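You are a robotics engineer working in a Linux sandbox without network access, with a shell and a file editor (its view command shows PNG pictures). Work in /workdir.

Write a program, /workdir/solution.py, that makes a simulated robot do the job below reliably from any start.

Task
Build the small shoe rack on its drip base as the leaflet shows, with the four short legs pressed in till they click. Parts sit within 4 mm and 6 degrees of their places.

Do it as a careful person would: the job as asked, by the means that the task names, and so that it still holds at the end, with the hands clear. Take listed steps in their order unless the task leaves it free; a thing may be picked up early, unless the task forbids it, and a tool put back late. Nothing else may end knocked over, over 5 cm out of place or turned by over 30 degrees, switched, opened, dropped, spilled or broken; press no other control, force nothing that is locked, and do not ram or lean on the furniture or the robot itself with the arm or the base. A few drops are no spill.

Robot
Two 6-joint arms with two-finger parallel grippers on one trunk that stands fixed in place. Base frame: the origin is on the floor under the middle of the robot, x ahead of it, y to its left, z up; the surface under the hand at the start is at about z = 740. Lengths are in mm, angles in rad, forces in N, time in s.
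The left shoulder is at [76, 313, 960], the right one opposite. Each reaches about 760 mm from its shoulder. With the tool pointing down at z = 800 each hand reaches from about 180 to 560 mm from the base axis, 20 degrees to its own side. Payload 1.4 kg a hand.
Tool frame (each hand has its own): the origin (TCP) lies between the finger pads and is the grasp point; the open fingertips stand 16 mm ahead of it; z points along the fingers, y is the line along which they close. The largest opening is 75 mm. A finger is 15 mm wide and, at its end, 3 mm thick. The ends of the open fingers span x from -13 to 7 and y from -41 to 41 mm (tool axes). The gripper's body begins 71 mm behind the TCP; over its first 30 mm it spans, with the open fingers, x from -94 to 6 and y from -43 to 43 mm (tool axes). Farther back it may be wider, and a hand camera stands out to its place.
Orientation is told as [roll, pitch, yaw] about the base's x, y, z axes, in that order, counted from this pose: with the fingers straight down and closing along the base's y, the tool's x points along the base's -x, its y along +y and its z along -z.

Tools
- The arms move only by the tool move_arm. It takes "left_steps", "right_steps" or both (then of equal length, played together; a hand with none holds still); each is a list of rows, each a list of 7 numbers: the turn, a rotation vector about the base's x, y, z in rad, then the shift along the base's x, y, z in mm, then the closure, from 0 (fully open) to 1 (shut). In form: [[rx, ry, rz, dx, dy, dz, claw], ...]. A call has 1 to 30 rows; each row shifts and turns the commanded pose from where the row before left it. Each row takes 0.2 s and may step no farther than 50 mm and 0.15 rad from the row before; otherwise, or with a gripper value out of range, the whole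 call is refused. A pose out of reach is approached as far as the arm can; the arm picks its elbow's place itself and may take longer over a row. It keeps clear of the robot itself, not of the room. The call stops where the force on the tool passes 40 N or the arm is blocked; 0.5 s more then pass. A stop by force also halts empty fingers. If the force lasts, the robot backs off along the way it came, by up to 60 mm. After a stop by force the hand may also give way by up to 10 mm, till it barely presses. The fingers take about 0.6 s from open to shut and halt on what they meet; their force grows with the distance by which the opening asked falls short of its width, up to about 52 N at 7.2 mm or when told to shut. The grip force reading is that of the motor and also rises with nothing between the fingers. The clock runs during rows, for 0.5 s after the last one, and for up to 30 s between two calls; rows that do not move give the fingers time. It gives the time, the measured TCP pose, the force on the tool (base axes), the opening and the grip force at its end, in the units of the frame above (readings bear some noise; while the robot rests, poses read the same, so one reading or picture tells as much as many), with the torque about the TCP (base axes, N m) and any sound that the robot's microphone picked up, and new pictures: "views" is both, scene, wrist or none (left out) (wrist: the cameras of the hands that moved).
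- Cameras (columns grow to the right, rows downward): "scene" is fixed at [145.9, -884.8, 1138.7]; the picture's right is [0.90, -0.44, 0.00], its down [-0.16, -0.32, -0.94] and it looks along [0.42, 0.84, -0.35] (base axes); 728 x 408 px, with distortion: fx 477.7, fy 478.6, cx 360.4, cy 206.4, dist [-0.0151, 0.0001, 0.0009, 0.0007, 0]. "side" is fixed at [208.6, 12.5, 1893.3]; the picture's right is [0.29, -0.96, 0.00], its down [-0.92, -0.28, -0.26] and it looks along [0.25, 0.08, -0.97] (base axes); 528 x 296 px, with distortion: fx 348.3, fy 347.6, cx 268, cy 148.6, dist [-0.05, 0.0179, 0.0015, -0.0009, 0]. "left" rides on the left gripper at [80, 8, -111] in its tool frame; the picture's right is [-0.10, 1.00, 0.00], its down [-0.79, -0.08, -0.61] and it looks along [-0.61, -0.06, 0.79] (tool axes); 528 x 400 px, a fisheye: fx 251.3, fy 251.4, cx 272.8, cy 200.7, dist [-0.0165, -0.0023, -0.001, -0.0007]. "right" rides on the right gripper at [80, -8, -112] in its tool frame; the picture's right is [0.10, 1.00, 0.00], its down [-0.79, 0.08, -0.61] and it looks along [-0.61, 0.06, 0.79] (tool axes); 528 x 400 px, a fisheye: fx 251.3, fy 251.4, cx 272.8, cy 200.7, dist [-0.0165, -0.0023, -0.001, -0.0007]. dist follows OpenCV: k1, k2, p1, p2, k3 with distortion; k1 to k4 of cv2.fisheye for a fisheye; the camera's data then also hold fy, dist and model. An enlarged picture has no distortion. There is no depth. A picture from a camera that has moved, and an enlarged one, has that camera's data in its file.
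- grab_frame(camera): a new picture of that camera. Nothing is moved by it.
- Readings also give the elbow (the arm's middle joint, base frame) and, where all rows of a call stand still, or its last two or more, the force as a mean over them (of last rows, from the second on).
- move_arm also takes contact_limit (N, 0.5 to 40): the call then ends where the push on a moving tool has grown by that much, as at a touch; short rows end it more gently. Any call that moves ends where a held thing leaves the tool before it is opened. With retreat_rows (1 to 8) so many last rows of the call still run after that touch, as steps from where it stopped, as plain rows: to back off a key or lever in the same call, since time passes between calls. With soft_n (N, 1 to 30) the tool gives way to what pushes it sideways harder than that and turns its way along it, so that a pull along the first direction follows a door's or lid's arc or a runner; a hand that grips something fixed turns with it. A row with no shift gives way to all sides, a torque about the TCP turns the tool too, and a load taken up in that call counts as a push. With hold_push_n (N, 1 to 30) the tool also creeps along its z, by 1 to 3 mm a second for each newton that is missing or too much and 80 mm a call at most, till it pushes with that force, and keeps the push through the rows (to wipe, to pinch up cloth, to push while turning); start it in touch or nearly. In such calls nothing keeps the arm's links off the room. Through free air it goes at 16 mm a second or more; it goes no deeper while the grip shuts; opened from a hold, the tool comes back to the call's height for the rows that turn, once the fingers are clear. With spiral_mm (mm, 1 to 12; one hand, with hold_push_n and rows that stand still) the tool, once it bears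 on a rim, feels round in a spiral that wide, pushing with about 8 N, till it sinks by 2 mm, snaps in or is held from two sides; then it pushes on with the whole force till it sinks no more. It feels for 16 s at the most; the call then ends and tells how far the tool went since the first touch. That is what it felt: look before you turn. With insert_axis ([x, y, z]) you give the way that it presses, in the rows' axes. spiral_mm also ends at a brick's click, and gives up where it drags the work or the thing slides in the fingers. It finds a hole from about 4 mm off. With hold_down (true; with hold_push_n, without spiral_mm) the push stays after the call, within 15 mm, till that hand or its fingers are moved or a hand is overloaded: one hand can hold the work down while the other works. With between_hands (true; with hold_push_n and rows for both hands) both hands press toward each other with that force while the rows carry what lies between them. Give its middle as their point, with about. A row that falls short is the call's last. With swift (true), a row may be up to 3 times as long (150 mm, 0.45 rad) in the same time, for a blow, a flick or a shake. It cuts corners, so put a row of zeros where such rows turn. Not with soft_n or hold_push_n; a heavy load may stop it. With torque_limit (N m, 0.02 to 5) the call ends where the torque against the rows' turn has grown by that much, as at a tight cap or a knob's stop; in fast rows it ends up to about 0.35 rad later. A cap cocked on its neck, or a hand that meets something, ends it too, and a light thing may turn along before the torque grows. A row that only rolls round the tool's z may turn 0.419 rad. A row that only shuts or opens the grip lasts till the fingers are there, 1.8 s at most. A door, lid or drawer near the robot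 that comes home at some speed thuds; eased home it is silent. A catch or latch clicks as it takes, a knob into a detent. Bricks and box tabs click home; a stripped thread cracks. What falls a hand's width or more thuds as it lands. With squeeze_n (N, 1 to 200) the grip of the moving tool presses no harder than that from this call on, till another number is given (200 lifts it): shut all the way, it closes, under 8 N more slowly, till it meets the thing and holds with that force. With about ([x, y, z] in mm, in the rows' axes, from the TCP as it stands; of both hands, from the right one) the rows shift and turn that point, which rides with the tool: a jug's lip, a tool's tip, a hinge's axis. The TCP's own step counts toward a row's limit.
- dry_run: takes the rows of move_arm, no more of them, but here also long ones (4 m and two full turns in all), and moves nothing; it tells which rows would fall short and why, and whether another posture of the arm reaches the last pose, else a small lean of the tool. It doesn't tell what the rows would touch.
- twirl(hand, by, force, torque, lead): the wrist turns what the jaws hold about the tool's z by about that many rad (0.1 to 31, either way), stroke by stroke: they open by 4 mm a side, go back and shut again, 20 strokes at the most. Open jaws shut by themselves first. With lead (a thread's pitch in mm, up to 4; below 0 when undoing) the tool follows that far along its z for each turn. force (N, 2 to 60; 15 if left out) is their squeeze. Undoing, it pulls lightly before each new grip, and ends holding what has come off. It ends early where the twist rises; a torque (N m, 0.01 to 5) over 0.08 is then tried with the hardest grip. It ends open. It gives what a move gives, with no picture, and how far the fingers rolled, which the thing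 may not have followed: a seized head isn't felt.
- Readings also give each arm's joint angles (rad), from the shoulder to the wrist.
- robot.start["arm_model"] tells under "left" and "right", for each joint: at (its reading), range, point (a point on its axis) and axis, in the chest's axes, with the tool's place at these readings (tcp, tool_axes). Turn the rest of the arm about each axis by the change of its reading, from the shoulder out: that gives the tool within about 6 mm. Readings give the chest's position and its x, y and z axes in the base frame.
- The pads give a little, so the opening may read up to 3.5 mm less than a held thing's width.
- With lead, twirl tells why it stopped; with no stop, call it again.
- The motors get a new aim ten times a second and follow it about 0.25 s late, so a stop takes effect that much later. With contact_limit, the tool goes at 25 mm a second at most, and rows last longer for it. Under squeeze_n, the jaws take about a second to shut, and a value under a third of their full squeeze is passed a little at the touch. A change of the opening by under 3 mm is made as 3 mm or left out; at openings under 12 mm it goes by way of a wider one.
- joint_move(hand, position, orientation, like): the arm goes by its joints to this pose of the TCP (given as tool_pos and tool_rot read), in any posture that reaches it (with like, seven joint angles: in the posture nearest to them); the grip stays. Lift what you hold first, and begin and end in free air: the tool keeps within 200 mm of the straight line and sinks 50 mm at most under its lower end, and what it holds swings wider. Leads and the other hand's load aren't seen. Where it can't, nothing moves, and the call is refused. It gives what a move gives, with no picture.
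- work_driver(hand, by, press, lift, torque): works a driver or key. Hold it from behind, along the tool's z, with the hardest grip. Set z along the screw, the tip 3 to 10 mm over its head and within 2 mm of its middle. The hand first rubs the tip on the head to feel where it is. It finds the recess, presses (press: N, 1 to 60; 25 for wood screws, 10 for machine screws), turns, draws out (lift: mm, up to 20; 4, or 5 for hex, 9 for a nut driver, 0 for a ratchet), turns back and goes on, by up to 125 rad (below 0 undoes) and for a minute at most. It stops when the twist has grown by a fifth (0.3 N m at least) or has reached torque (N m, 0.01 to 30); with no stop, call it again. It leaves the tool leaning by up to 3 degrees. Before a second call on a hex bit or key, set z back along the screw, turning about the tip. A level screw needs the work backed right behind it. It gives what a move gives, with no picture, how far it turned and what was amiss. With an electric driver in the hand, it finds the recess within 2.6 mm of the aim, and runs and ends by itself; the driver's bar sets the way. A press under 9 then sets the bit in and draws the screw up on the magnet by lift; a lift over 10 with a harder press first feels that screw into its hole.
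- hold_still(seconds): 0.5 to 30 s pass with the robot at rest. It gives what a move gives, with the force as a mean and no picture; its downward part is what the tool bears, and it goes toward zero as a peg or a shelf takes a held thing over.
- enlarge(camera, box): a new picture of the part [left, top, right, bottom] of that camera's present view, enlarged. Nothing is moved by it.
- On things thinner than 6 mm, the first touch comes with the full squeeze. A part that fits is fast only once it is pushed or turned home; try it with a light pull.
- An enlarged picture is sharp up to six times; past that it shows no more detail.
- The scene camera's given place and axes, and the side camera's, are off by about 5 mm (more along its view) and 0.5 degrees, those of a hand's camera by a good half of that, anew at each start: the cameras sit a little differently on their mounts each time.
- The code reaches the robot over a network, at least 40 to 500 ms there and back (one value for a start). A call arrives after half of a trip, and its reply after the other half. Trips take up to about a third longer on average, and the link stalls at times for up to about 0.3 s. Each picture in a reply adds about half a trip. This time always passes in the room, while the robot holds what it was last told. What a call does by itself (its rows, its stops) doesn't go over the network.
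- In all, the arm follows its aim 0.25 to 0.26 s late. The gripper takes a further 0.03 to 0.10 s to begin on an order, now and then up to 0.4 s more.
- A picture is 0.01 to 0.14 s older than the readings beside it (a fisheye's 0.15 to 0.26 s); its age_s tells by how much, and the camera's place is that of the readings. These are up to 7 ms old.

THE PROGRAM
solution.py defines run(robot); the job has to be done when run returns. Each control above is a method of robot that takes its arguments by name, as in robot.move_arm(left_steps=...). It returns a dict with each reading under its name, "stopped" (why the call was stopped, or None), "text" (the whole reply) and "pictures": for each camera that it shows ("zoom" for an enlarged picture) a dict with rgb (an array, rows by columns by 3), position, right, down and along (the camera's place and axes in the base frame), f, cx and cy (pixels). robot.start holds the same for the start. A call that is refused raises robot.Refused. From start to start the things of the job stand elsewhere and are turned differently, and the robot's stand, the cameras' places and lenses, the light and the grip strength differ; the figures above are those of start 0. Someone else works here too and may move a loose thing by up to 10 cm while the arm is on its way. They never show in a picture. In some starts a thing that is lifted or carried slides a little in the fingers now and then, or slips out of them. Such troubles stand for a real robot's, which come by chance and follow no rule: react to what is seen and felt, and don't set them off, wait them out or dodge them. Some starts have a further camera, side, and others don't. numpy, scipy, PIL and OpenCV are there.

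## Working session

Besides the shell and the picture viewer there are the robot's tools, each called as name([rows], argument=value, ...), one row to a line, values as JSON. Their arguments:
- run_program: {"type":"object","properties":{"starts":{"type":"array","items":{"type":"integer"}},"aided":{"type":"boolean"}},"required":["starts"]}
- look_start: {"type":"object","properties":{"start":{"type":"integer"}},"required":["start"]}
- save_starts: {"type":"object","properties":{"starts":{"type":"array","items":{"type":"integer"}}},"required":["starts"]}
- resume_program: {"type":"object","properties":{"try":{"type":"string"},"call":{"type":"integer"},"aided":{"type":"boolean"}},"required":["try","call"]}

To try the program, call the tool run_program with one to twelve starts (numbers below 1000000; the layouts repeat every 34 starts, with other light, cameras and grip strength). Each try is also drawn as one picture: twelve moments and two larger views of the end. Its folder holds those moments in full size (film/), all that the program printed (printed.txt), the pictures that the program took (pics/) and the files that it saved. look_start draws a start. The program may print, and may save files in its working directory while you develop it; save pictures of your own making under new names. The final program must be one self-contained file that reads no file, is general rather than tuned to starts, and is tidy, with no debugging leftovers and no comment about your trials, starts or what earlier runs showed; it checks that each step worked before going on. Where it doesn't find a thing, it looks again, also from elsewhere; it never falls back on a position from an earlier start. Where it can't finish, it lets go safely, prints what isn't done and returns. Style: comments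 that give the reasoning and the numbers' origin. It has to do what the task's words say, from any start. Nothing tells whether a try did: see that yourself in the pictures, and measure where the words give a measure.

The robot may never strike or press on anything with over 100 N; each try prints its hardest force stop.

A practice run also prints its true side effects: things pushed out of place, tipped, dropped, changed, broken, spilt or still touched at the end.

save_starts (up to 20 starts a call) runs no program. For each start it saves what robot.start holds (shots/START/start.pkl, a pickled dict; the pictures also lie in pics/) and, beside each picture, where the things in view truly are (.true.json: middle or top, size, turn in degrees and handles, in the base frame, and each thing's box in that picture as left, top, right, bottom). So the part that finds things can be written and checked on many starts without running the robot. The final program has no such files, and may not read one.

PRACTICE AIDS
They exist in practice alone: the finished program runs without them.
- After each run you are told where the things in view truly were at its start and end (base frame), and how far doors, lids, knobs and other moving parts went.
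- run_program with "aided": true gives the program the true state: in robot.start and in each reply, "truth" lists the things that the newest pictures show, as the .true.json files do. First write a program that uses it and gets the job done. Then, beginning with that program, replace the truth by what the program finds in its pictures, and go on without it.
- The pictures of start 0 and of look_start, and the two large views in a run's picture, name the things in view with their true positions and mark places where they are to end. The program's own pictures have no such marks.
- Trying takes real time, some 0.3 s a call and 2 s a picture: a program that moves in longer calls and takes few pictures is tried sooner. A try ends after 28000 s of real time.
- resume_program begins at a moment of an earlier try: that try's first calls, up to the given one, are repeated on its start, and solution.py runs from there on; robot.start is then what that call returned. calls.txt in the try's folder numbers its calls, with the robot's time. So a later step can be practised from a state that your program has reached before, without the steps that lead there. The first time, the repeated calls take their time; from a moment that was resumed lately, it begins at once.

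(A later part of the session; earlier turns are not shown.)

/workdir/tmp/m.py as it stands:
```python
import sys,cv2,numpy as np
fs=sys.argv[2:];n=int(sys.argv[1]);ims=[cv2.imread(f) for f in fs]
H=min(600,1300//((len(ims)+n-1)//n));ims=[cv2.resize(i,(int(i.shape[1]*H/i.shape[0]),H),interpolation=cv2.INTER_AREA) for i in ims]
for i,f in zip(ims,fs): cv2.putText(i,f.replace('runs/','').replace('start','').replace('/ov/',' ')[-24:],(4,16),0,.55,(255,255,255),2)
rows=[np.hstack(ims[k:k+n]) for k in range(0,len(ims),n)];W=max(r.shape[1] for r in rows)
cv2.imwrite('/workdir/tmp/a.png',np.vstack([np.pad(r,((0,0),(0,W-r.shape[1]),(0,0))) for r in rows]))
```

View /workdir/tmp/a.png

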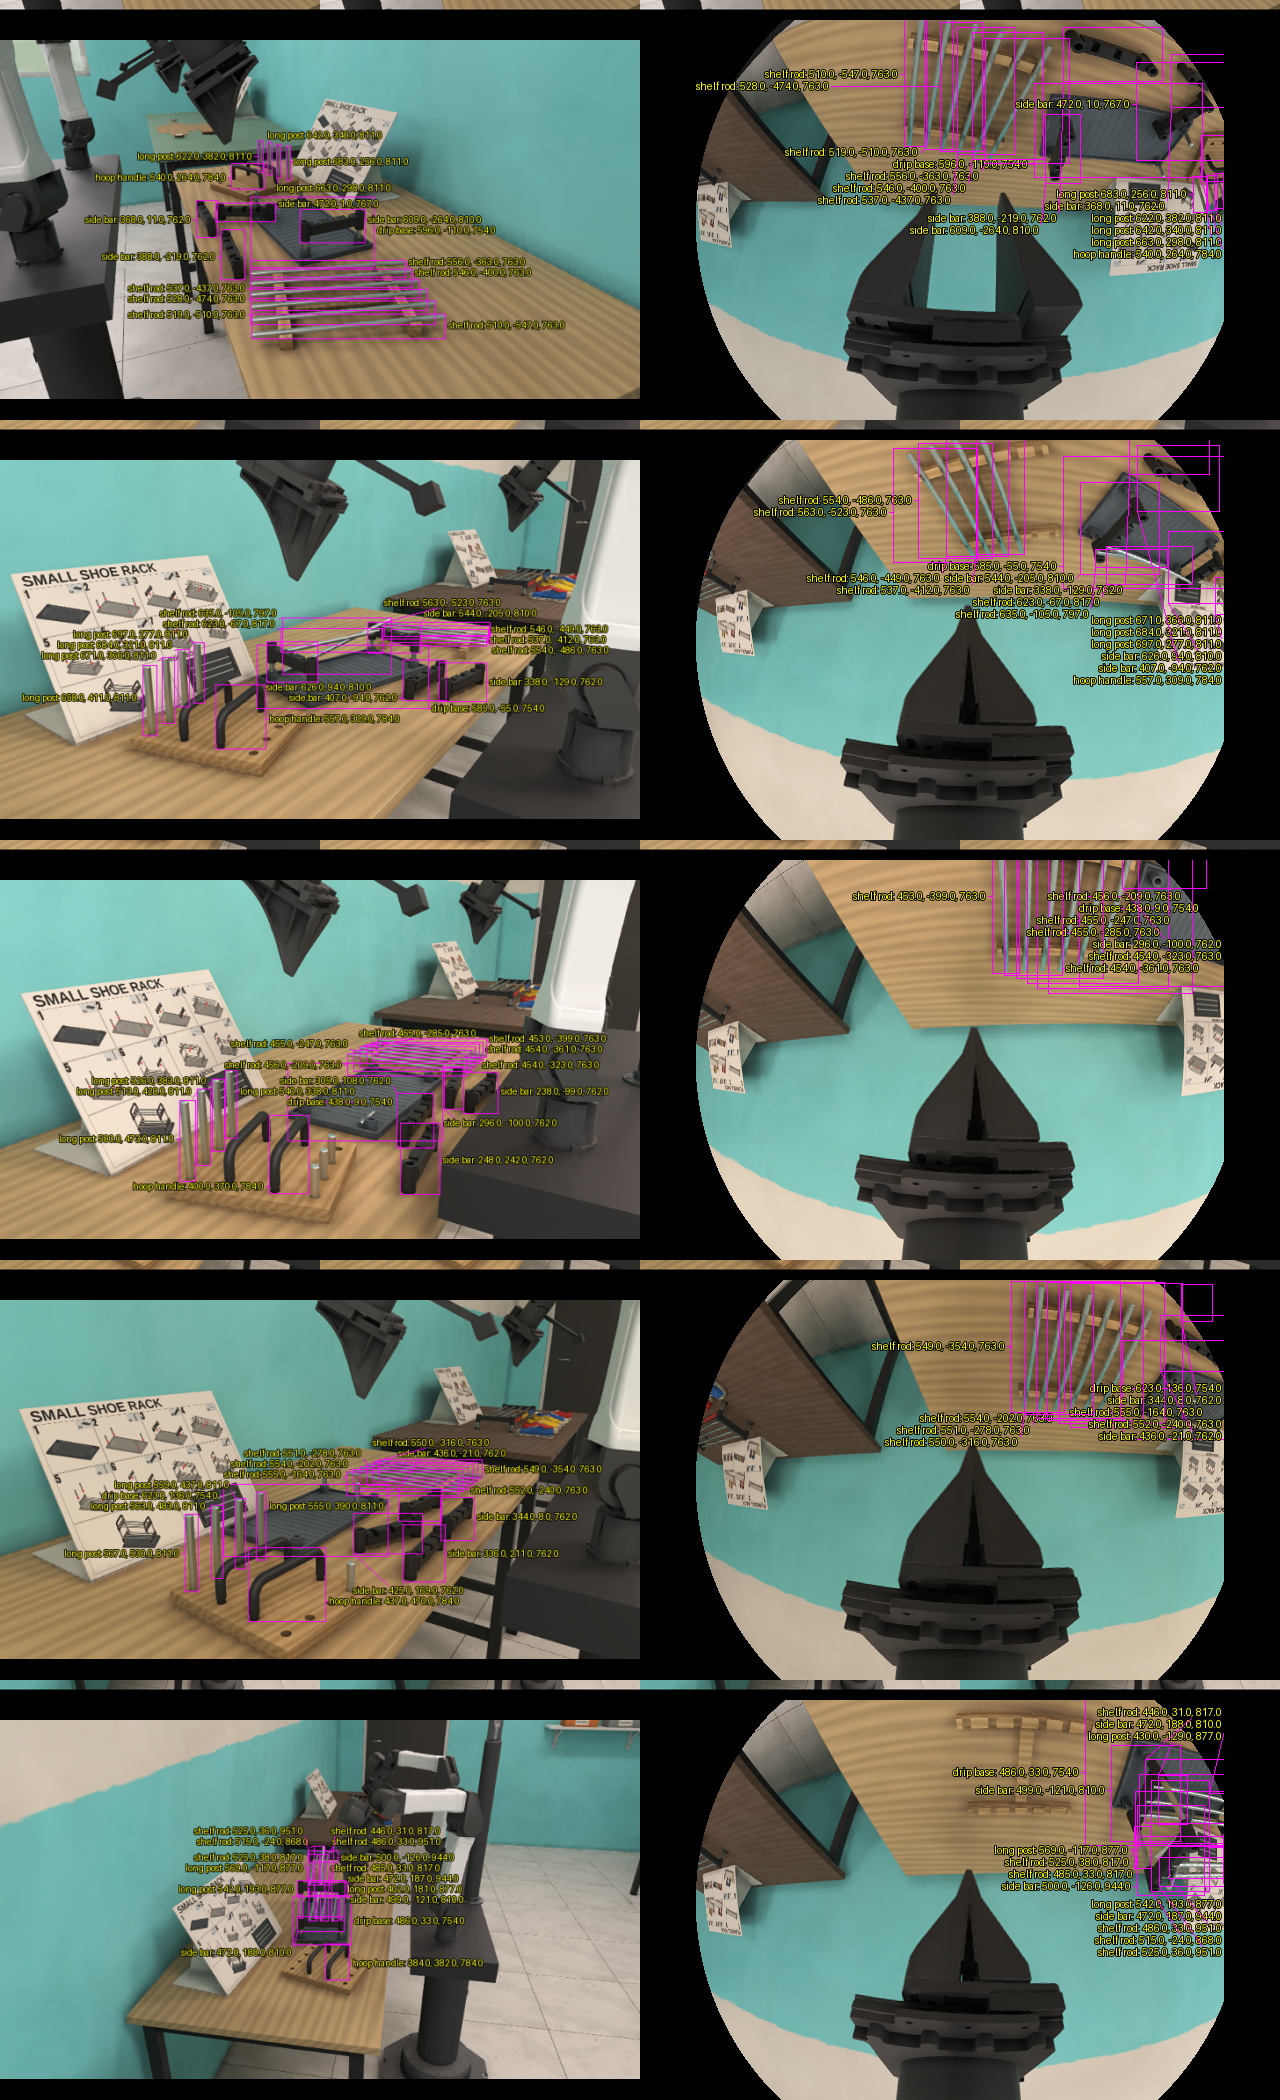

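```bash
cd /workdir; sed -n 462,545p src/c_vision.py; grep "hunt " runs/045_start30/printed.txt | cut -c1-120 | head -12; python3 tmp/m.py 1 runs/045_start30/hunt/0[0-3].jpg
```

```text
        peaks = peaks[(norm(peaks[:, 1:3] - [px, py]) > 26) | (turned > 25 * DEG)]
    return best


def odd_map(view, base):
    """For every second pixel: +1 where something shows that is neither wood nor base, -1 where they show,
    and 0 where a known part or an arm does. Anything wider than a part, like the floor, counts as -1."""
    bright, cool = view.bright[::2, ::2], view.cool[::2, ::2]
    pixels = 2 * np.indices(cool.shape)[::-1].reshape(2, -1).T
    points, eye = view.table_points(pixels), view.eye.pose[:3, 3]
    covered = hidden(eye, points, [b for b in view.screens() if b.kind not in ("base", "holder")])
    free = (view.shows(100 * view.rays(pixels), pixels) & ~covered).reshape(cool.shape)
    tray = free & hidden(eye, points, [base]).reshape(cool.shape)
    shade, blue = (np.median(tone[tray]) if tray.sum() > 300 else usual for tone, usual in ((bright, -0.35), (cool, 0.6)))
    unlike_base = np.maximum(ramp(abs(cool - blue), 0.06, 0.12), ramp(bright - shade, 0.5, 0.8))
    odd = cv2.medianBlur(np.minimum(ramp(cool, 0.12, 0.28), unlike_base).astype(np.float32), 3)
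    odd = cv2.morphologyEx(odd, cv2.MORPH_TOPHAT, cv2.getStructuringElement(cv2.MORPH_ELLIPSE, (31, 31)))
    return (2 * odd - 1) * cv2.erode(free.astype(np.float32), np.ones((3, 3)))


def skyline(bodies):
    """Gives, for points (n x m x 3), how high they are above the table and the bodies' bounds under them."""
    def cells(points):
        return ((points[..., :2] - WHOLE_TABLE[0]) / CELL).astype(np.float32)

    tops = np.zeros(cells(WHOLE_TABLE[1]).astype(int)[::-1], np.float32)
    for corners in sorted((body.corners() for body in bodies), key=lambda corners: corners[:, 2].max()):
        cv2.fillConvexPoly(tops, cv2.convexHull(cells(corners)).astype(np.int32), corners[:, 2].max() - TABLE)
    tops = cv2.dilate(tops, np.ones((5, 5)))
    return lambda points: points[..., 2] - TABLE - cv2.remap(tops, cells(points), None, cv2.INTER_NEAREST)


def fallen_poses(maps, shape, above):
    """Poses, the best first, at which a part would fill the odd spots in these (view, odd map) pairs, and
    wouldn't float over the skyline `above`.

    Many poses, lying on a side or tilted a little, are tried on the odd spots' rays; the best of them
    are then improved by random steps.
    """
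    rng, middle, size = np.random.default_rng(len(maps)), (shape.low + shape.high) / 2, norm(shape.high - shape.low) / 2
    inside = rng.uniform(shape.low, shape.high, (6000, 3))
    inside = np.c_[evenly(inside[shape.distance(inside) < -2.5], 28) - middle, np.zeros(28)]

    def score(poses):
        points, votes = placed(poses, inside)[..., :3], 0
        for view, odd in maps:
            pixels = view.pixels(apply(inv(view.eye.pose), points)) / 2
            votes += cv2.remap(odd, pixels.astype(np.float32), None, cv2.INTER_LINEAR).mean(1)
        balls = placed(poses, shape.balls - np.r_[middle, 0])
        height, floating = (balls[..., 2] - balls[..., 3]).min(1) - TABLE, (above(balls) - balls[..., 3]).min(1)
        return votes / len(maps) - 0.0004 * height - 0.02 * np.maximum(floating, 0) - 0.05 * np.maximum(-height - 2, 0)

    spots = [np.zeros((0, 3))]
    for view, odd in maps:
        pixels, eye = 2 * np.argwhere(odd > 0.5)[:, ::-1], view.eye.pose[:3, 3]
        floor = view.table_points(pixels)
        floor = floor[floor[:, 2] < TABLE + 2]
        if len(floor):
            floor = rng.choice(floor, (200, 1000))
            heights = 3 + rng.exponential(rng.choice([15, 120], (200, 1000, 1)))
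            points = floor + (eye - floor) * heights / (eye[2] - TABLE)
            over_table = ((points[..., :2] > WHOLE_TABLE[0]) & (points[..., :2] < WHOLE_TABLE[1])).all(2)
            spots.append(points[over_table & (above(points) < 40) & (norm(points - eye) < 600)][:30000 // len(maps)])
    spots = np.concatenate(spots)
    if len(spots) < 300:
        return []
    n, poses = len(spots), np.tile(np.eye(4), (len(spots), 1, 1))
    tilts = rng.normal(size=(n, 3)) * rng.choice([0.02, 0.3], (n, 1))
    sides = rng.choice(Rotation.create_group("O").as_matrix(), n)
    poses[:, :3, :3] = turn(np.outer(rng.uniform(0, 2 * np.pi, n), EZ)) @ turn(tilts) @ sides
    poses[:, :3, 3] = spots - np.einsum("nij,nj->ni", poses[:, :3, :3], rng.choice(inside[:, :3], n))
    poses = poses[np.argsort(-np.concatenate([score(part) for part in np.array_split(poses, 6)]))[:300]]
    for step in np.geomspace(12, 1.5, 12):
        steps = rng.normal(size=(len(poses), 20, 6)) * step * rng.random((len(poses), 20, 6)) * np.repeat([1, 1.5 / size], 3)
        steps[:, 0] = 0
        tries = moved(np.repeat(poses, 20, 0), steps.reshape(-1, 6))
        scores = score(tries).reshape(-1, 20)
        poses = tries[20 * np.arange(len(poses)) + scores.argmax(1)]
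    order, results = np.argsort(-scores.max(1))[:(scores.max(1) > 0.1).sum()], []
    while len(order) and len(results) < 4:
        results.append(poses[order[0]] @ shift(*-middle))
        points = placed(poses[order], inside)[..., :3]
        order = order[cdist(points[0], points.reshape(-1, 3)).min(0).reshape(len(order), -1).max(1) > 12]
    return results
   hunt leg at [702.6 -24.4 762.2] z[-0.7 0.3 0.7] y[0.7 0.4 0.5] hit 6/10 agreed 0 lead 3 cpu 49
   hunt leg at [704.0 -27.5 763.3] z[-0.7 0.3 0.7] y[0.7 0.4 0.5] hit 40/79 agreed 1 lead 10 cpu 51
   hunt leg at [564.1 482.6 881.8] z[0.2 0.9 -0.3] y[0.4 0.2 0.9] hit 5/7 agreed 1 lead 2 cpu 53
   hunt leg at [564.1 41.9 817.3] z[0.4 0.3 -0.9] y[0.9 0.2 0.4] hit 52/89 agreed 1 lead 6 cpu 56
   hunt leg at [565.2 42.8 814.7] z[0.4 0.3 -0.9] y[0.9 0.2 0.4] hit 63/160 agreed 1 lead -15 cpu 59
   hunt leg at [559.7 56.6 810.0] z[0.4 -0.5 -0.7] y[0.9 0.2 0.4] hit 29/60 agreed 0 lead -2 cpu 62
   hunt leg at [319.0 -605.1 742.2] z[0.9 0.4 0.3] y[-0.5 0.3 0.8] hit 9/18 agreed 0 lead 2 cpu 65
   hunt leg at [278.5 596.1 798.2] z[-0.2 -0.1 -1.0] y[0.6 0.7 -0.2] hit 5/11 agreed 0 lead 1 cpu 68
   hunt leg at [554.4 -10.2 747.4] z[-0.0 0.0 1.0] y[-1.0 -0.0 -0.0] hit 16/30 agreed 0 lead 2 cpu 71
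   hunt leg at [540.4 547.9 861.3] z[0.3 0.9 -0.4] y[0.1 0.3 0.9] hit 0/6 agreed 0 lead -2 cpu 74
   hunt leg at [551.5 572.2 854.2] z[-0.3 -0.9 0.4] y[0.4 0.3 0.9] hit 5/14 agreed 0 lead -0 cpu 77
   hunt leg at [551.4 572.4 854.5] z[-0.3 -0.9 0.4] y[0.4 0.3 0.9] hit 5/13 agreed 0 lead -0 cpu 81
```

View /workdir/tmp/a.png

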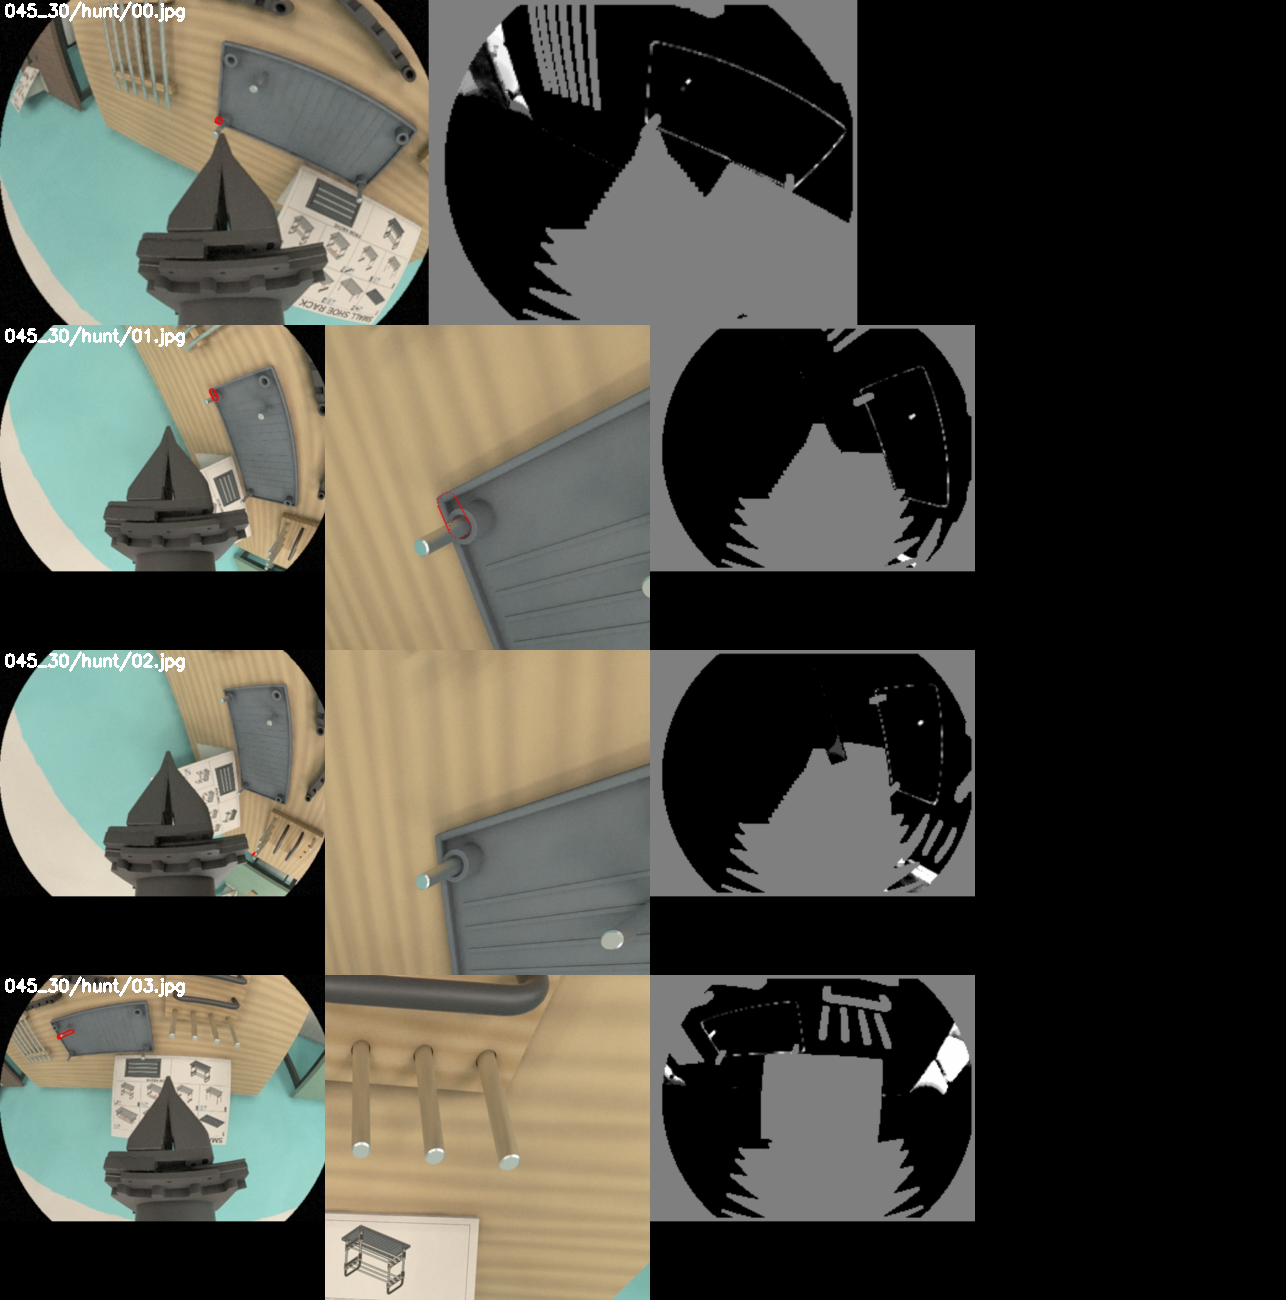

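```bash
cd /workdir; grep -E "hunt |Trying|^==" runs/045_start29/printed.txt | cut -c1-120 | head -22; ls runs/045_start29/hunt | wc -l; python3 tmp/m.py 2 runs/045_start29/hunt/0[0-3].jpg runs/045_start29/hunt/1[0-3].jpg
```

```text
== leg cost 0.9 left [ 0.  0. 42.] z[ 0.5   0.   -0.87] 
Trying anew: the left arm was stopped: injected.
== leg cost 0.4 left [ 0.  0. 42.] z[ 0.5   0.   -0.87] 
Trying anew: the leg slipped out of the fingers.
   hunt leg at [371.6 166.6 747.8] z[-0.0 0.0 1.0] y[-1.0 0.0 -0.0] hit 3/7 agreed 0 lead 0 cpu 49
   hunt leg at [510.4 -144.5 747.7] z[-0.0 -0.0 1.0] y[-1.0 0.0 -0.0] hit 6/10 agreed 0 lead 1 cpu 53
   hunt leg at [510.1 -144.4 747.5] z[-0.0 0.0 1.0] y[-1.0 0.0 -0.0] hit 10/19 agreed 0 lead 1 cpu 56
   hunt leg at [510.2 -144.6 747.3] z[-0.0 -0.0 1.0] y[-1.0 0.0 -0.0] hit 14/26 agreed 0 lead 2 cpu 60
   hunt leg at [370.3 -144.1 747.9] z[-0.0 -0.0 1.0] y[-1.0 0.0 -0.0] hit 17/40 agreed 0 lead 1 cpu 64
   hunt leg at [370.2 -143.7 747.7] z[-0.0 0.0 1.0] y[-1.0 0.0 -0.0] hit 16/34 agreed 0 lead 1 cpu 68
   hunt leg at [370.1 -143.9 747.6] z[-0.0 0.0 1.0] y[-1.0 0.0 -0.0] hit 17/35 agreed 0 lead 1 cpu 72
   hunt leg at [390.5 166.3 763.7] z[-0.1 -0.8 0.6] y[0.6 0.4 0.7] hit 23/46 agreed 0 lead 6 cpu 76
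   hunt leg at [391.2 164.5 763.8] z[-0.0 -0.9 0.5] y[0.6 0.4 0.7] hit 57/104 agreed 1 lead 18 cpu 80
   hunt leg at [393.4 163.9 765.6] z[-0.1 -0.9 0.5] y[0.5 0.4 0.7] hit 76/153 agreed 2 lead 15 cpu 82
== leg cost 1.2 left [ 0.  0. 42.] z[ 0.64  0.   -0.77] 
Trying anew: the fingers missed the leg.
== leg cost 3.8 left [ 0.  0. 42.] z[ 0.87  0.   -0.5 ] 
Trying anew: the leg isn't where it was.
   hunt leg at [371.9 166.4 748.1] z[0.0 -0.0 1.0] y[-1.0 0.0 0.0] hit 4/8 agreed 0 lead 1 cpu 90
   hunt leg at [370.2 -142.8 747.7] z[0.0 0.0 1.0] y[-1.0 0.0 0.0] hit 8/20 agreed 0 lead -1 cpu 94
   hunt leg at [370.1 -142.6 747.5] z[0.0 0.0 1.0] y[-1.0 0.0 0.0] hit 12/28 agreed 0 lead -1 cpu 97
   hunt leg at [178.6 -571.4 743.1] z[0.1 1.0 0.2] y[0.4 -0.2 0.9] hit 7/17 agreed 0 lead 0 cpu 101
36
```

View /workdir/tmp/a.png

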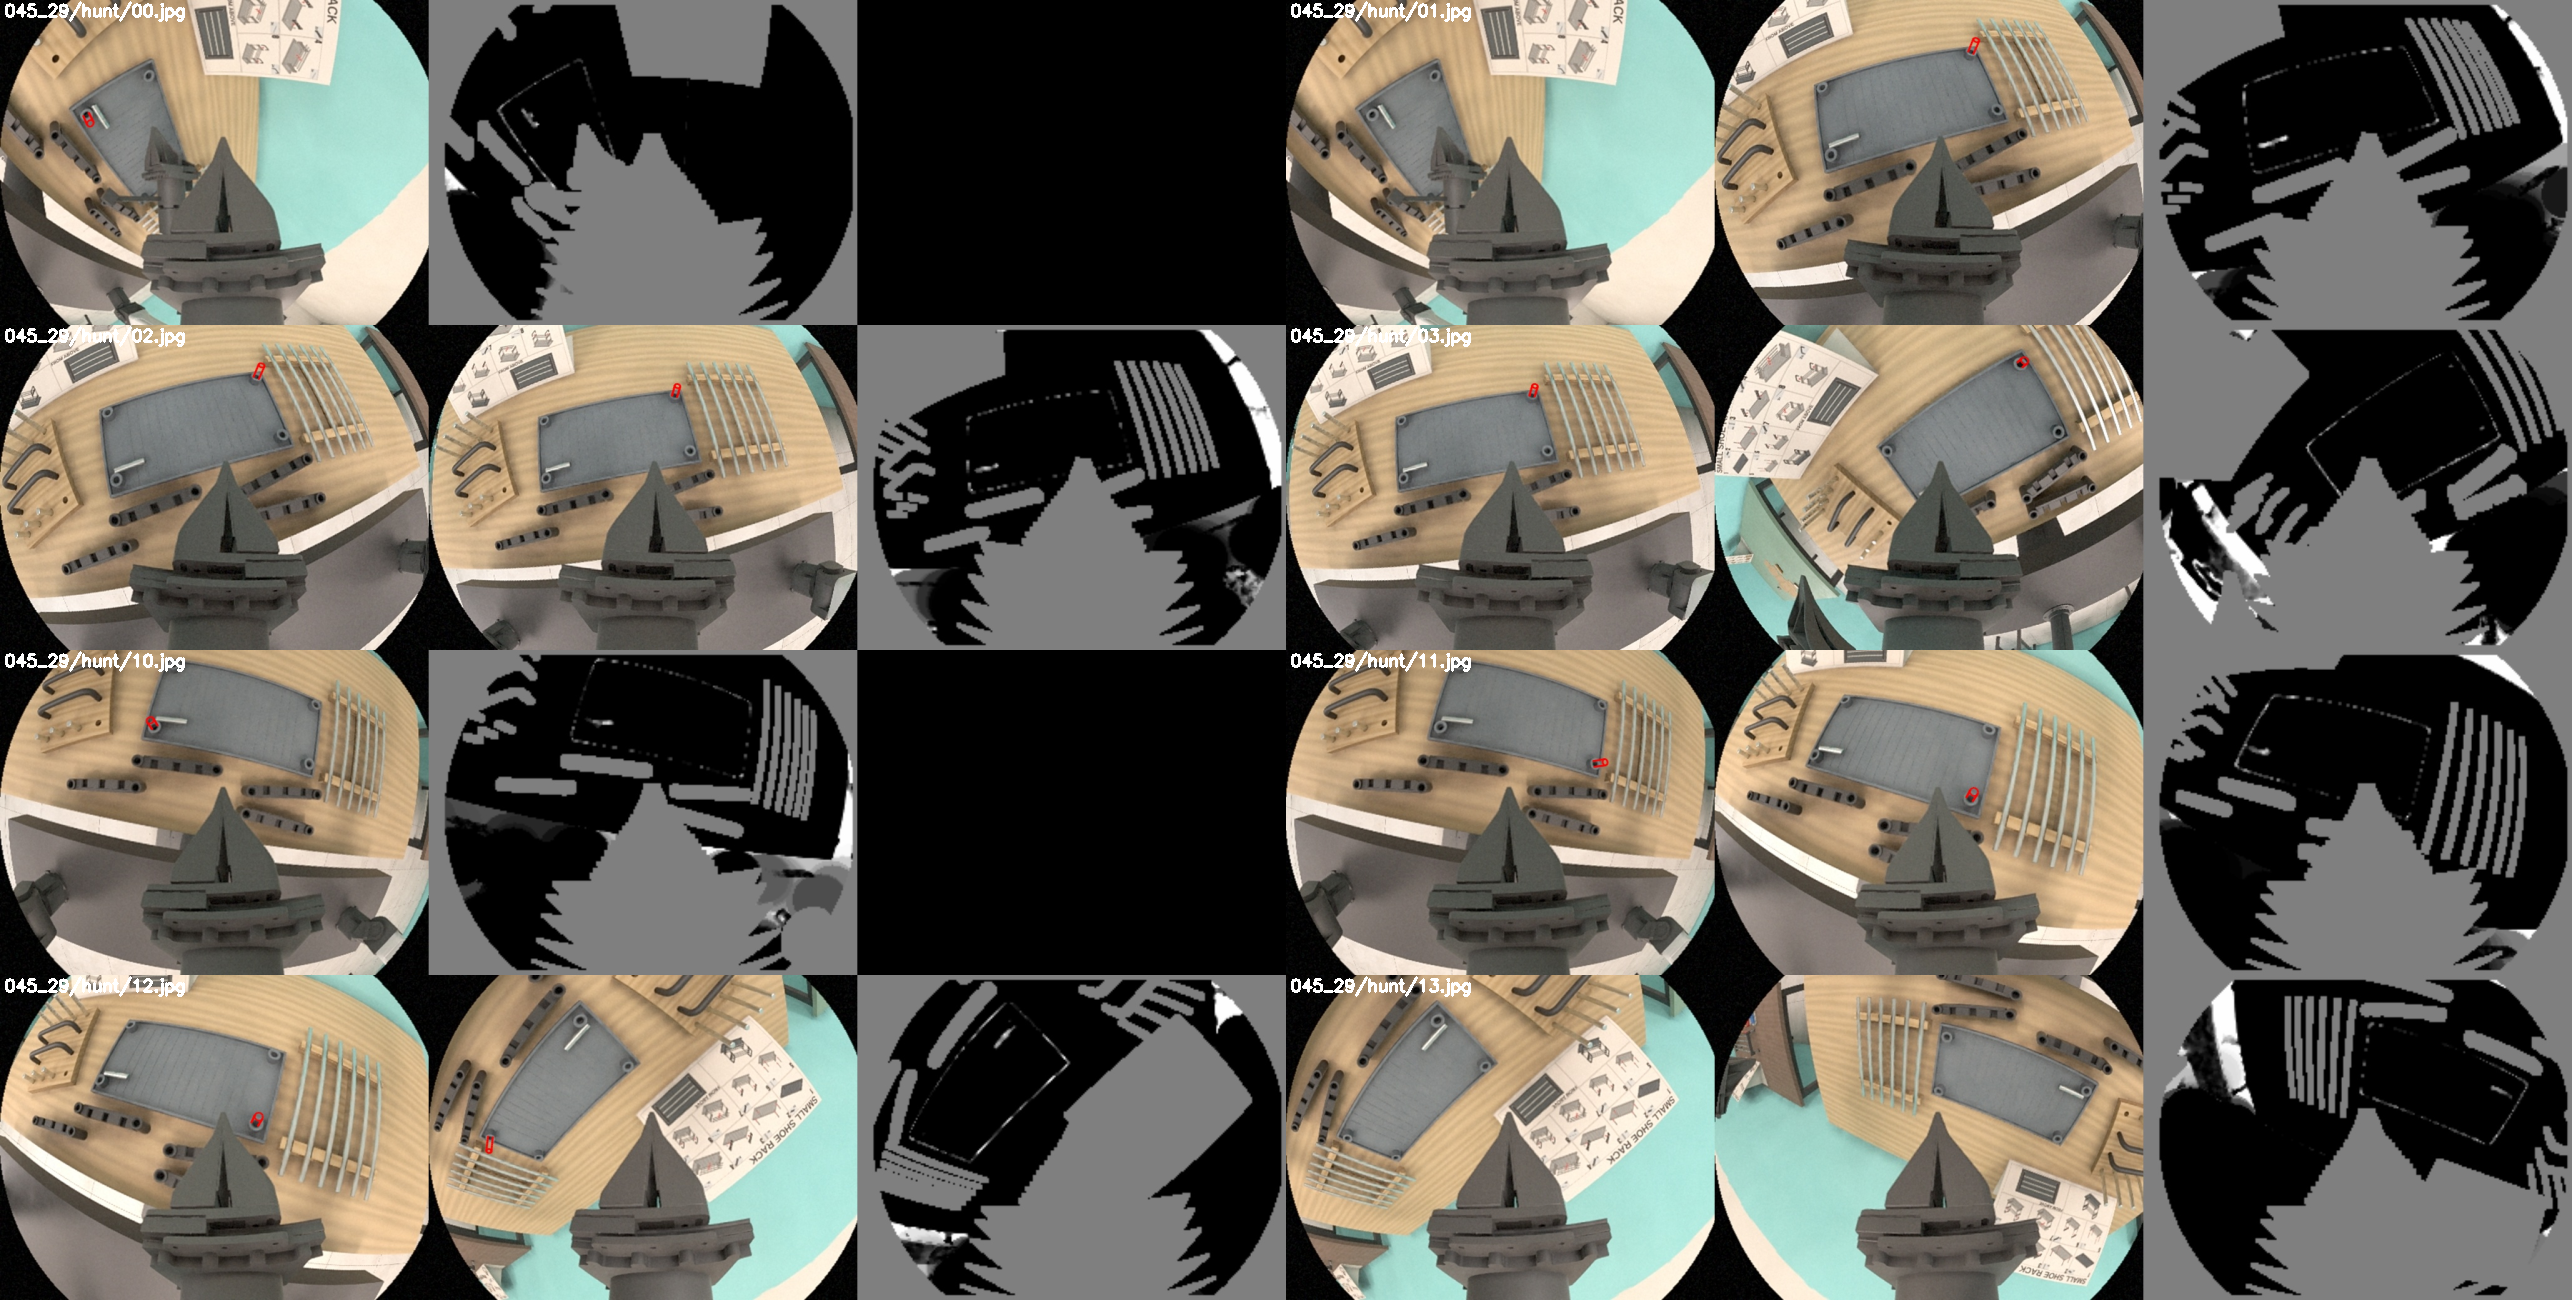

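```bash
cd /workdir; grep -E "hunt " runs/045_start22/printed.txt | grep rod | cut -c1-120 | head -8;grep -E "hunt " runs/045_start33/printed.txt | grep rod | cut -c1-120 | head -8; ls runs/045_start22/hunt | wc -l;  ls runs/045_start33/hunt | wc -l; python3 tmp/m.py 2 $(ls runs/045_start22/hunt/*.jpg | tail -26 | head -4) $(ls runs/045_start33/hunt/*.jpg | tail -26 | head -4)
```

```text
   hunt rod at [636.0 -96.6 807.4] z[1.0 0.2 -0.1] y[-0.2 0.9 0.4] hit 20/40 agreed 0 lead 5 cpu 90
   hunt rod at [638.9 -96.4 806.2] z[1.0 0.2 -0.1] y[-0.2 0.9 0.4] hit 64/161 agreed 0 lead 2 cpu 93
   hunt rod at [640.8 -97.8 802.4] z[1.0 0.2 -0.1] y[-0.2 0.9 0.4] hit 95/271 agreed 0 lead -8 cpu 96
   hunt rod at [643.1 -100.2 800.2] z[1.0 0.2 -0.1] y[-0.2 0.9 0.4] hit 90/264 agreed 0 lead -12 cpu 99
   hunt rod at [667.5 -75.6 771.2] z[0.1 -0.1 1.0] y[0.2 1.0 0.1] hit 103/188 agreed 0 lead 31 cpu 102
   hunt rod at [671.7 -74.8 766.6] z[0.1 0.0 1.0] y[0.3 1.0 -0.1] hit 129/282 agreed 0 lead 22 cpu 106
   hunt rod at [674.3 -78.1 757.9] z[0.1 -0.0 1.0] y[0.2 1.0 -0.0] hit 181/316 agreed 1 lead 61 cpu 109
   hunt rod at [635.4 -675.2 783.9] z[-0.1 0.3 -1.0] y[0.5 -0.8 -0.3] hit -6/22 agreed 1 lead -14 cpu 111
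   hunt rod at [449.0 31.0 949.0] z[-0.0 0.0 1.0] y[-0.1 1.0 -0.0] hit 27/49 agreed 0 lead 9 cpu 251
   hunt rod at [449.0 31.7 949.2] z[-0.0 0.0 1.0] y[-0.1 1.0 -0.0] hit 65/167 agreed 0 lead 1 cpu 254
   hunt rod at [527.9 -36.4 874.8] z[-0.8 -0.4 -0.5] y[-0.4 -0.3 0.8] hit 56/148 agreed 0 lead -0 cpu 258
   hunt rod at [519.6 -23.9 871.7] z[0.1 -0.9 -0.4] y[0.3 0.4 -0.9] hit 69/178 agreed 0 lead 1 cpu 262
   hunt rod at [519.9 -24.6 871.9] z[0.1 -0.9 -0.4] y[0.3 0.4 -0.9] hit 70/185 agreed 0 lead -1 cpu 266
   hunt rod at [521.2 -25.1 871.2] z[0.1 -0.9 -0.5] y[0.3 0.5 -0.8] hit 64/175 agreed 0 lead -3 cpu 269
   hunt rod at [520.9 -89.6 943.2] z[-0.9 0.3 0.3] y[-0.0 -0.7 0.7] hit 93/187 agreed 0 lead 22 cpu 273
   hunt rod at [520.1 -48.9 896.8] z[-0.9 0.3 0.2] y[-0.0 -0.7 0.7] hit 126/281 agreed 0 lead 19 cpu 277
29
38
```

View /workdir/tmp/a.png

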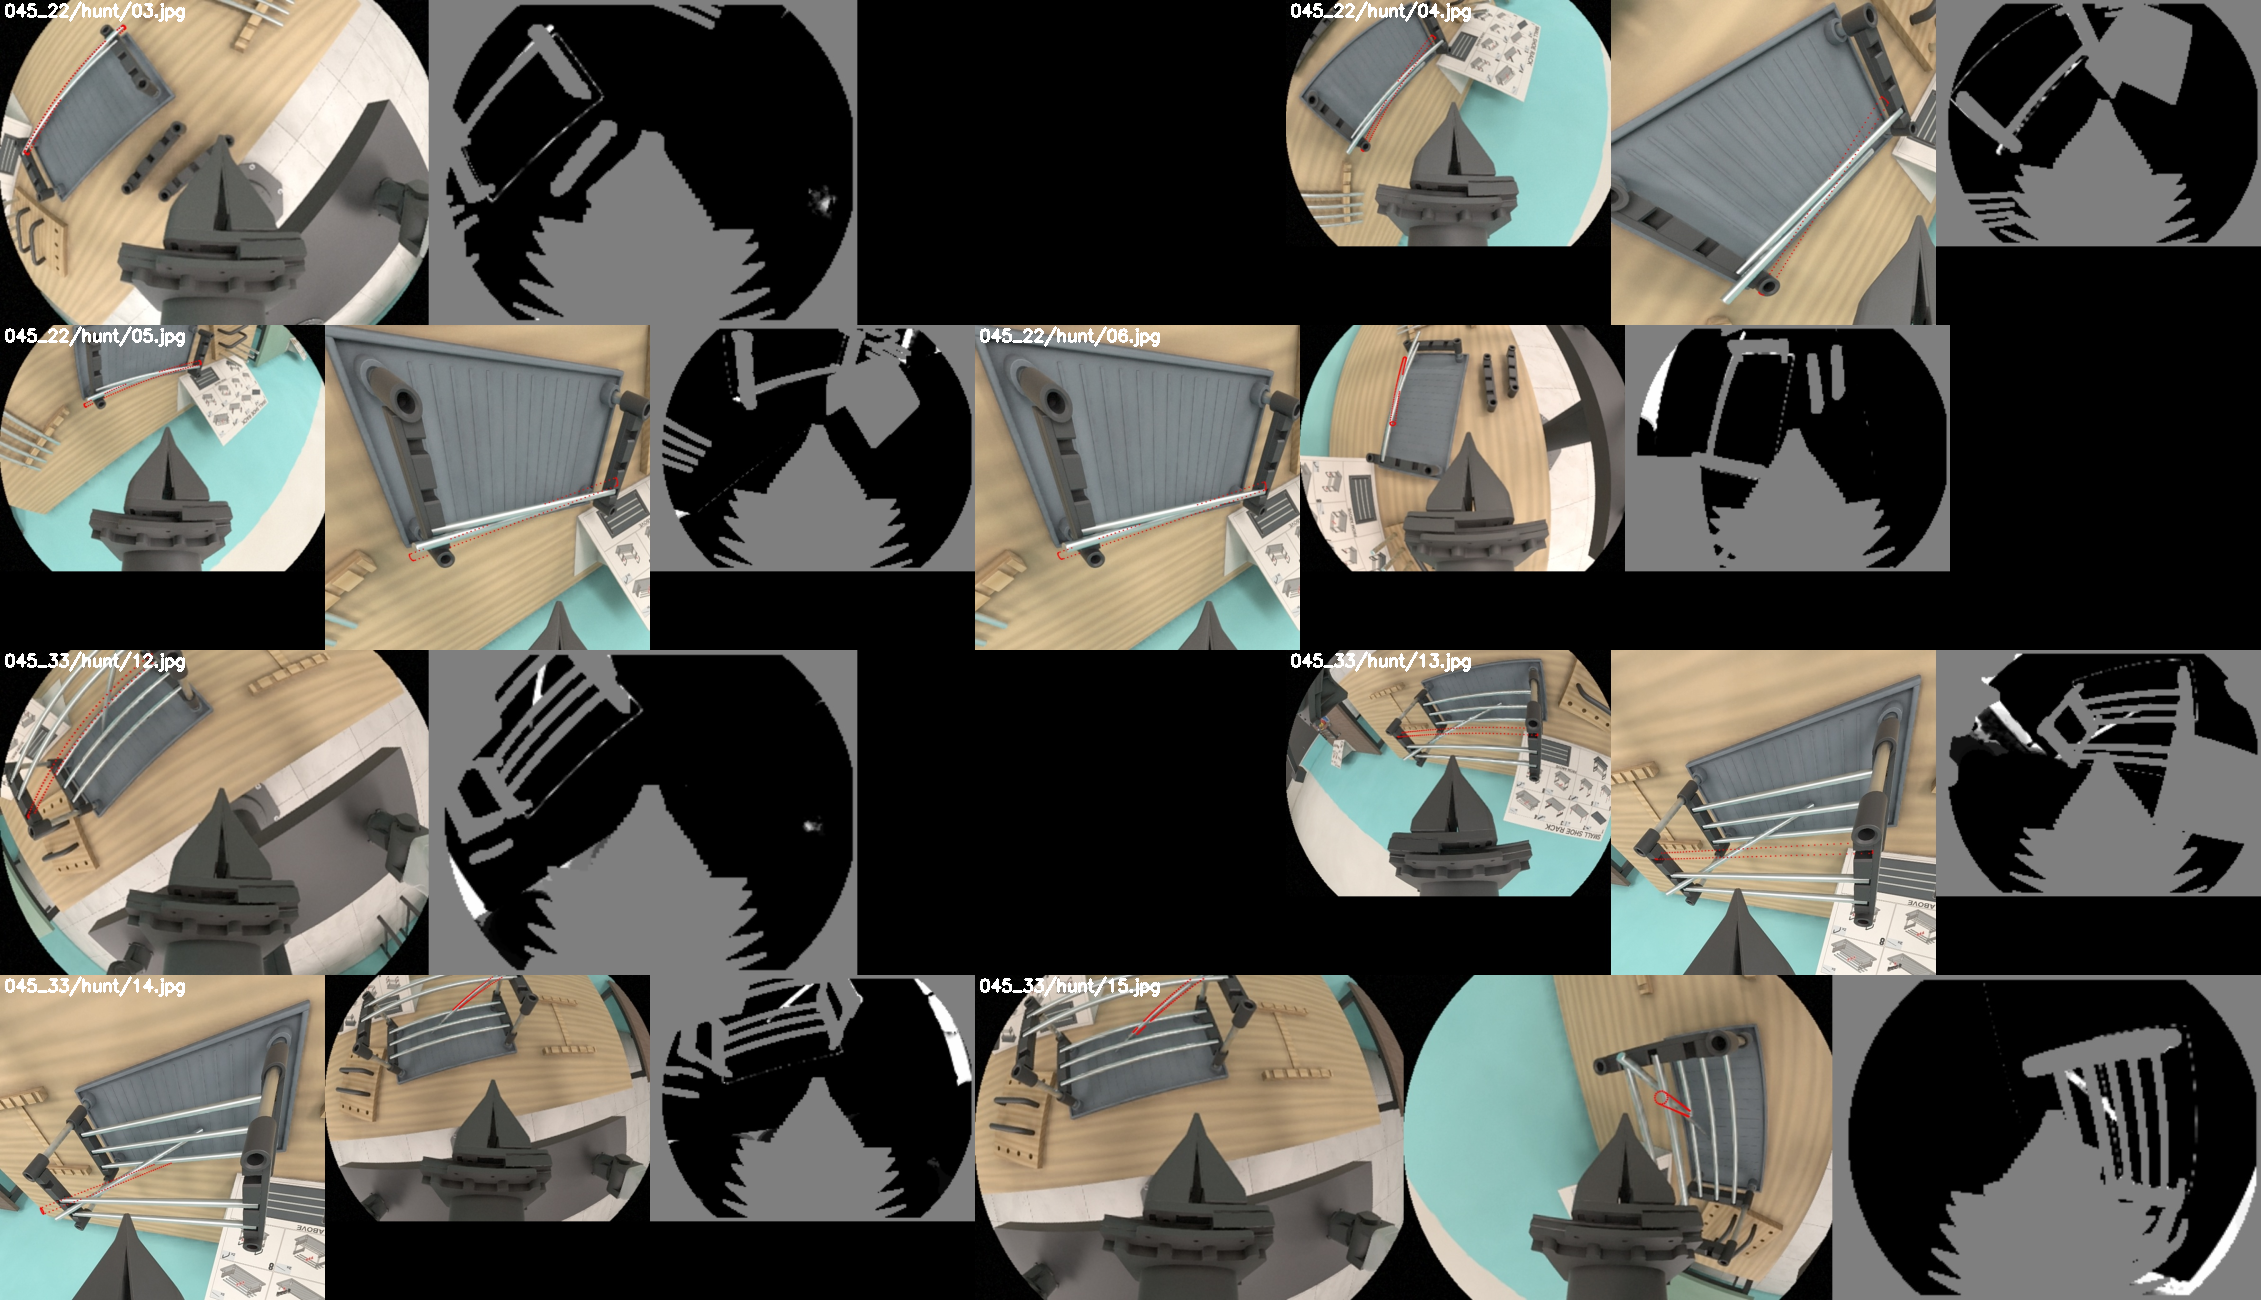

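```bash
cd /workdir; for s in 27 33; do grep -E "FACE|other way|^== (restage )?bar" runs/045_start$s/printed.txt | cut -c1-100 | grep -B3 -A3 "other way" | head -24; echo; done; grep -n -A14 "hunt bar.*agreed 2" runs/045_start20/printed.txt | cut -c1-190 | head -3;  awk '/hunt bar.*agreed 2/{f=1} f' runs/045_start20/printed.txt | grep -v "find\|relax" | cut -c1-170 | head -32;  grep -h FACE runs/045_start*/printed.txt | awk '{gsub(/[\[\].]/," "); m=$4; if($5>m)m=$5; if($6>m)m=$6; if ($3<m+12) print}' | head -20
```

```text
      FACE base [131.  95.  78.  85.]
== bar cost 4.2 right [  0. -20.  27.] z[ 0.    0.77 -0.64] 
      FACE None [29. 16. 34. 33.]
Trying anew: the bar is the other way round.
== bar cost 7.2 right [  0. -20.  27.] z[ 0.    0.77 -0.64] 
      FACE None [37. 20. 43. 43.]
Trying anew: the bar is the other way round.
== restage bar cost 4.3 right [ 0.  0. 27.] z[ 0.   -0.34 -0.94] -> [355. -25.] -150
      FACE None [124.  97.  76.  84.]
      FACE grip [65. 36. 24. 24.]

      FACE grip [36. 20. 16. 16.]
== bar cost 1.0 right [ 0.  0. 27.] z[ 0.   -0.5  -0.87] 
      FACE base [86. 64. 86. 86.]
Trying anew: the bar is the other way round.
== bar cost 17.5 left [  0. -46.  18.] z[-0.    0.34  0.94] HANDOVER [330.   0. 980.] z[ 0.5  -0.87 
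      FACE base [94. 87. 93. 71.]
== bar cost 0.3 right [ 0.  0. 27.] z[ 0.   -0.77 -0.64] 
      FACE grip [ 45.  49. 188. 107.]
Trying anew: the bar is the other way round.
== bar cost 32.8 right [ 0. 16. 20.] z[-0.    0.77  0.64] HANDOVER [500.   0. 980.] z[ 0.68  0.68 -0
== bar cost 34.5 right [ 0. 16. 20.] z[-0.    0.77  0.64] HANDOVER [330.   0. 900.] z[ 0.61  0.61 -0
== bar cost 11.8 left [  9. -47.  23.] z[-0.94  0.34 -0.  ] 

621:   hunt bar at [463.8 -138.3 760.5] z[0.8 -0.5 0.1] y[0.5 0.9 0.1] hit 385/739 agreed 2 lead 32 cpu 131
622-CHECKPOINT call 199 t 528.5 pics 51 cpu 131
623-== bar cost 21.6 right [ -9. -47.  23.] z[ 0.94  0.34 -0.  ] HANDOVER [420.   0. 900.] z[ 0.13  0.22 -0.97] [ 0. 20. 27.] z[ 0.    0.64 -0.77]
   hunt bar at [463.8 -138.3 760.5] z[0.8 -0.5 0.1] y[0.5 0.9 0.1] hit 385/739 agreed 2 lead 32 cpu 131
CHECKPOINT call 199 t 528.5 pics 51 cpu 131
== bar cost 21.6 right [ -9. -47.  23.] z[ 0.94  0.34 -0.  ] HANDOVER [420.   0. 900.] z[ 0.13  0.22 -0.97] [ 0. 20. 27.] z[ 0.    0.64 -0.77]
    [200] open r 36 -> 36.0 [-0.5 -0.1 0.8 0.1 -0.1 -0.1]
    [201] open r 36 -> 36.0 [0.0 0.0 0.0 0.0 0.0 0.0]
    [201] go r [450.1 -197.5 806.2] err [-0.0 -0.9 0.7 -0.1 0.2 0.0] q [0.24 0.46 2.02 0.24 0.21 0.68] t 543.3
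      FACE base [30. 24.  0.  0.]
  [203] look29 x2 r[0.0 -0.0 1.5 0.2 0.1 -0.1] base:0.81[0.2 -0.4 0.0 0.0 0.0 -0.0] bar:0.48[0.5 0.2 0.2 0.1 -0.4 0.2] 2.1s
    [204] line r [451.7 -196.1 797.9] err [-0.6 0.2 -1.1 -0.1 0.1 -0.4] F [ 0. -0.  1.] 
    [205] line r [454.3 -193.4 781.9] err [-0.6 -0.3 -0.7 -0.1 0.1 -0.1] F [-1. -1. -0.] 
    [206] line r [457.5 -190.9 766.9] err [0.5 0.3 0.6 0.3 0.0 -0.2] F [-2. -0. -0.] 
    [207] open r 0 -> 23.1 [0.0 0.1 0.0 0.1 0.1 0.1]
    [208] line r [458.0 -190.5 803.5] err [-1.7 -0.1 -2.9 -0.0 0.5 -0.2] F [-0.  1. -2.] 
    [209] go r [420.0 0.0 900.0] err [1.4 -1.1 -0.6 -0.9 0.2 0.1] q [ 0.57  0.64  1.34  0.93  0.09 -1.44] t 559.5
    [210] open l 36 -> 36.0 [-0.0 -0.0 -0.3 -0.0 0.2 -0.1]
Trying anew: no free way for the left arm.
CHECKPOINT call 210 t 561.4 pics 53 cpu 141
CHECKPOINT call 212 t 568.0 pics 53 cpu 141
== bar cost inf right [ 0. 40. 27.] z[-0.    0.5  -0.87] 
Trying anew: no hand can bring a bar to its place.
CHECKPOINT call 212 t 568.0 pics 53 cpu 141
CHECKPOINT call 214 t 570.0 pics 53 cpu 141
== bar cost inf right [ 0. 40. 27.] z[-0.    0.5  -0.87] 
Trying anew: no hand can bring a bar to its place.
CHECKPOINT call 214 t 570.0 pics 53 cpu 141
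CHECKPOINT call 216 t 572.1 pics 53 cpu 141
== bar cost inf right [ 0. 40. 27.] z[-0.    0.5  -0.87] 
Trying anew: no hand can bring a bar to its place.
CHECKPOINT call 216 t 572.1 pics 53 cpu 142
CHECKPOINT call 218 t 574.1 pics 53 cpu 142
== bar cost inf right [ 0. 40. 27.] z[-0.    0.5  -0.87] 
Trying anew: no hand can bring a bar to its place.
      FACE None  71  75  68  64  
      FACE base  30  24   0   0  
      FACE None  62  78  63  63  
      FACE None  70  96  52  42  
      FACE None  50  41  32  32  
      FACE base  62  36  53  53  
      FACE None  72  92  48  57  
      FACE None  60  53  49  49  
      FACE None  83  79  72  71  
      FACE None  75  66  54  58  
      FACE None  40  31  23  24  
      FACE None  29  16  34  33  
      FACE None  37  20  43  43  
      FACE base  23  12   0   0  
      FACE None  43  32  33  34  
      FACE None  0  0  0  0  
      FACE None  55  42  51  50  
      FACE grip  35  27  23  23  
      FACE None  51  34  40  40  
      FACE None  66  74  62  63  
```

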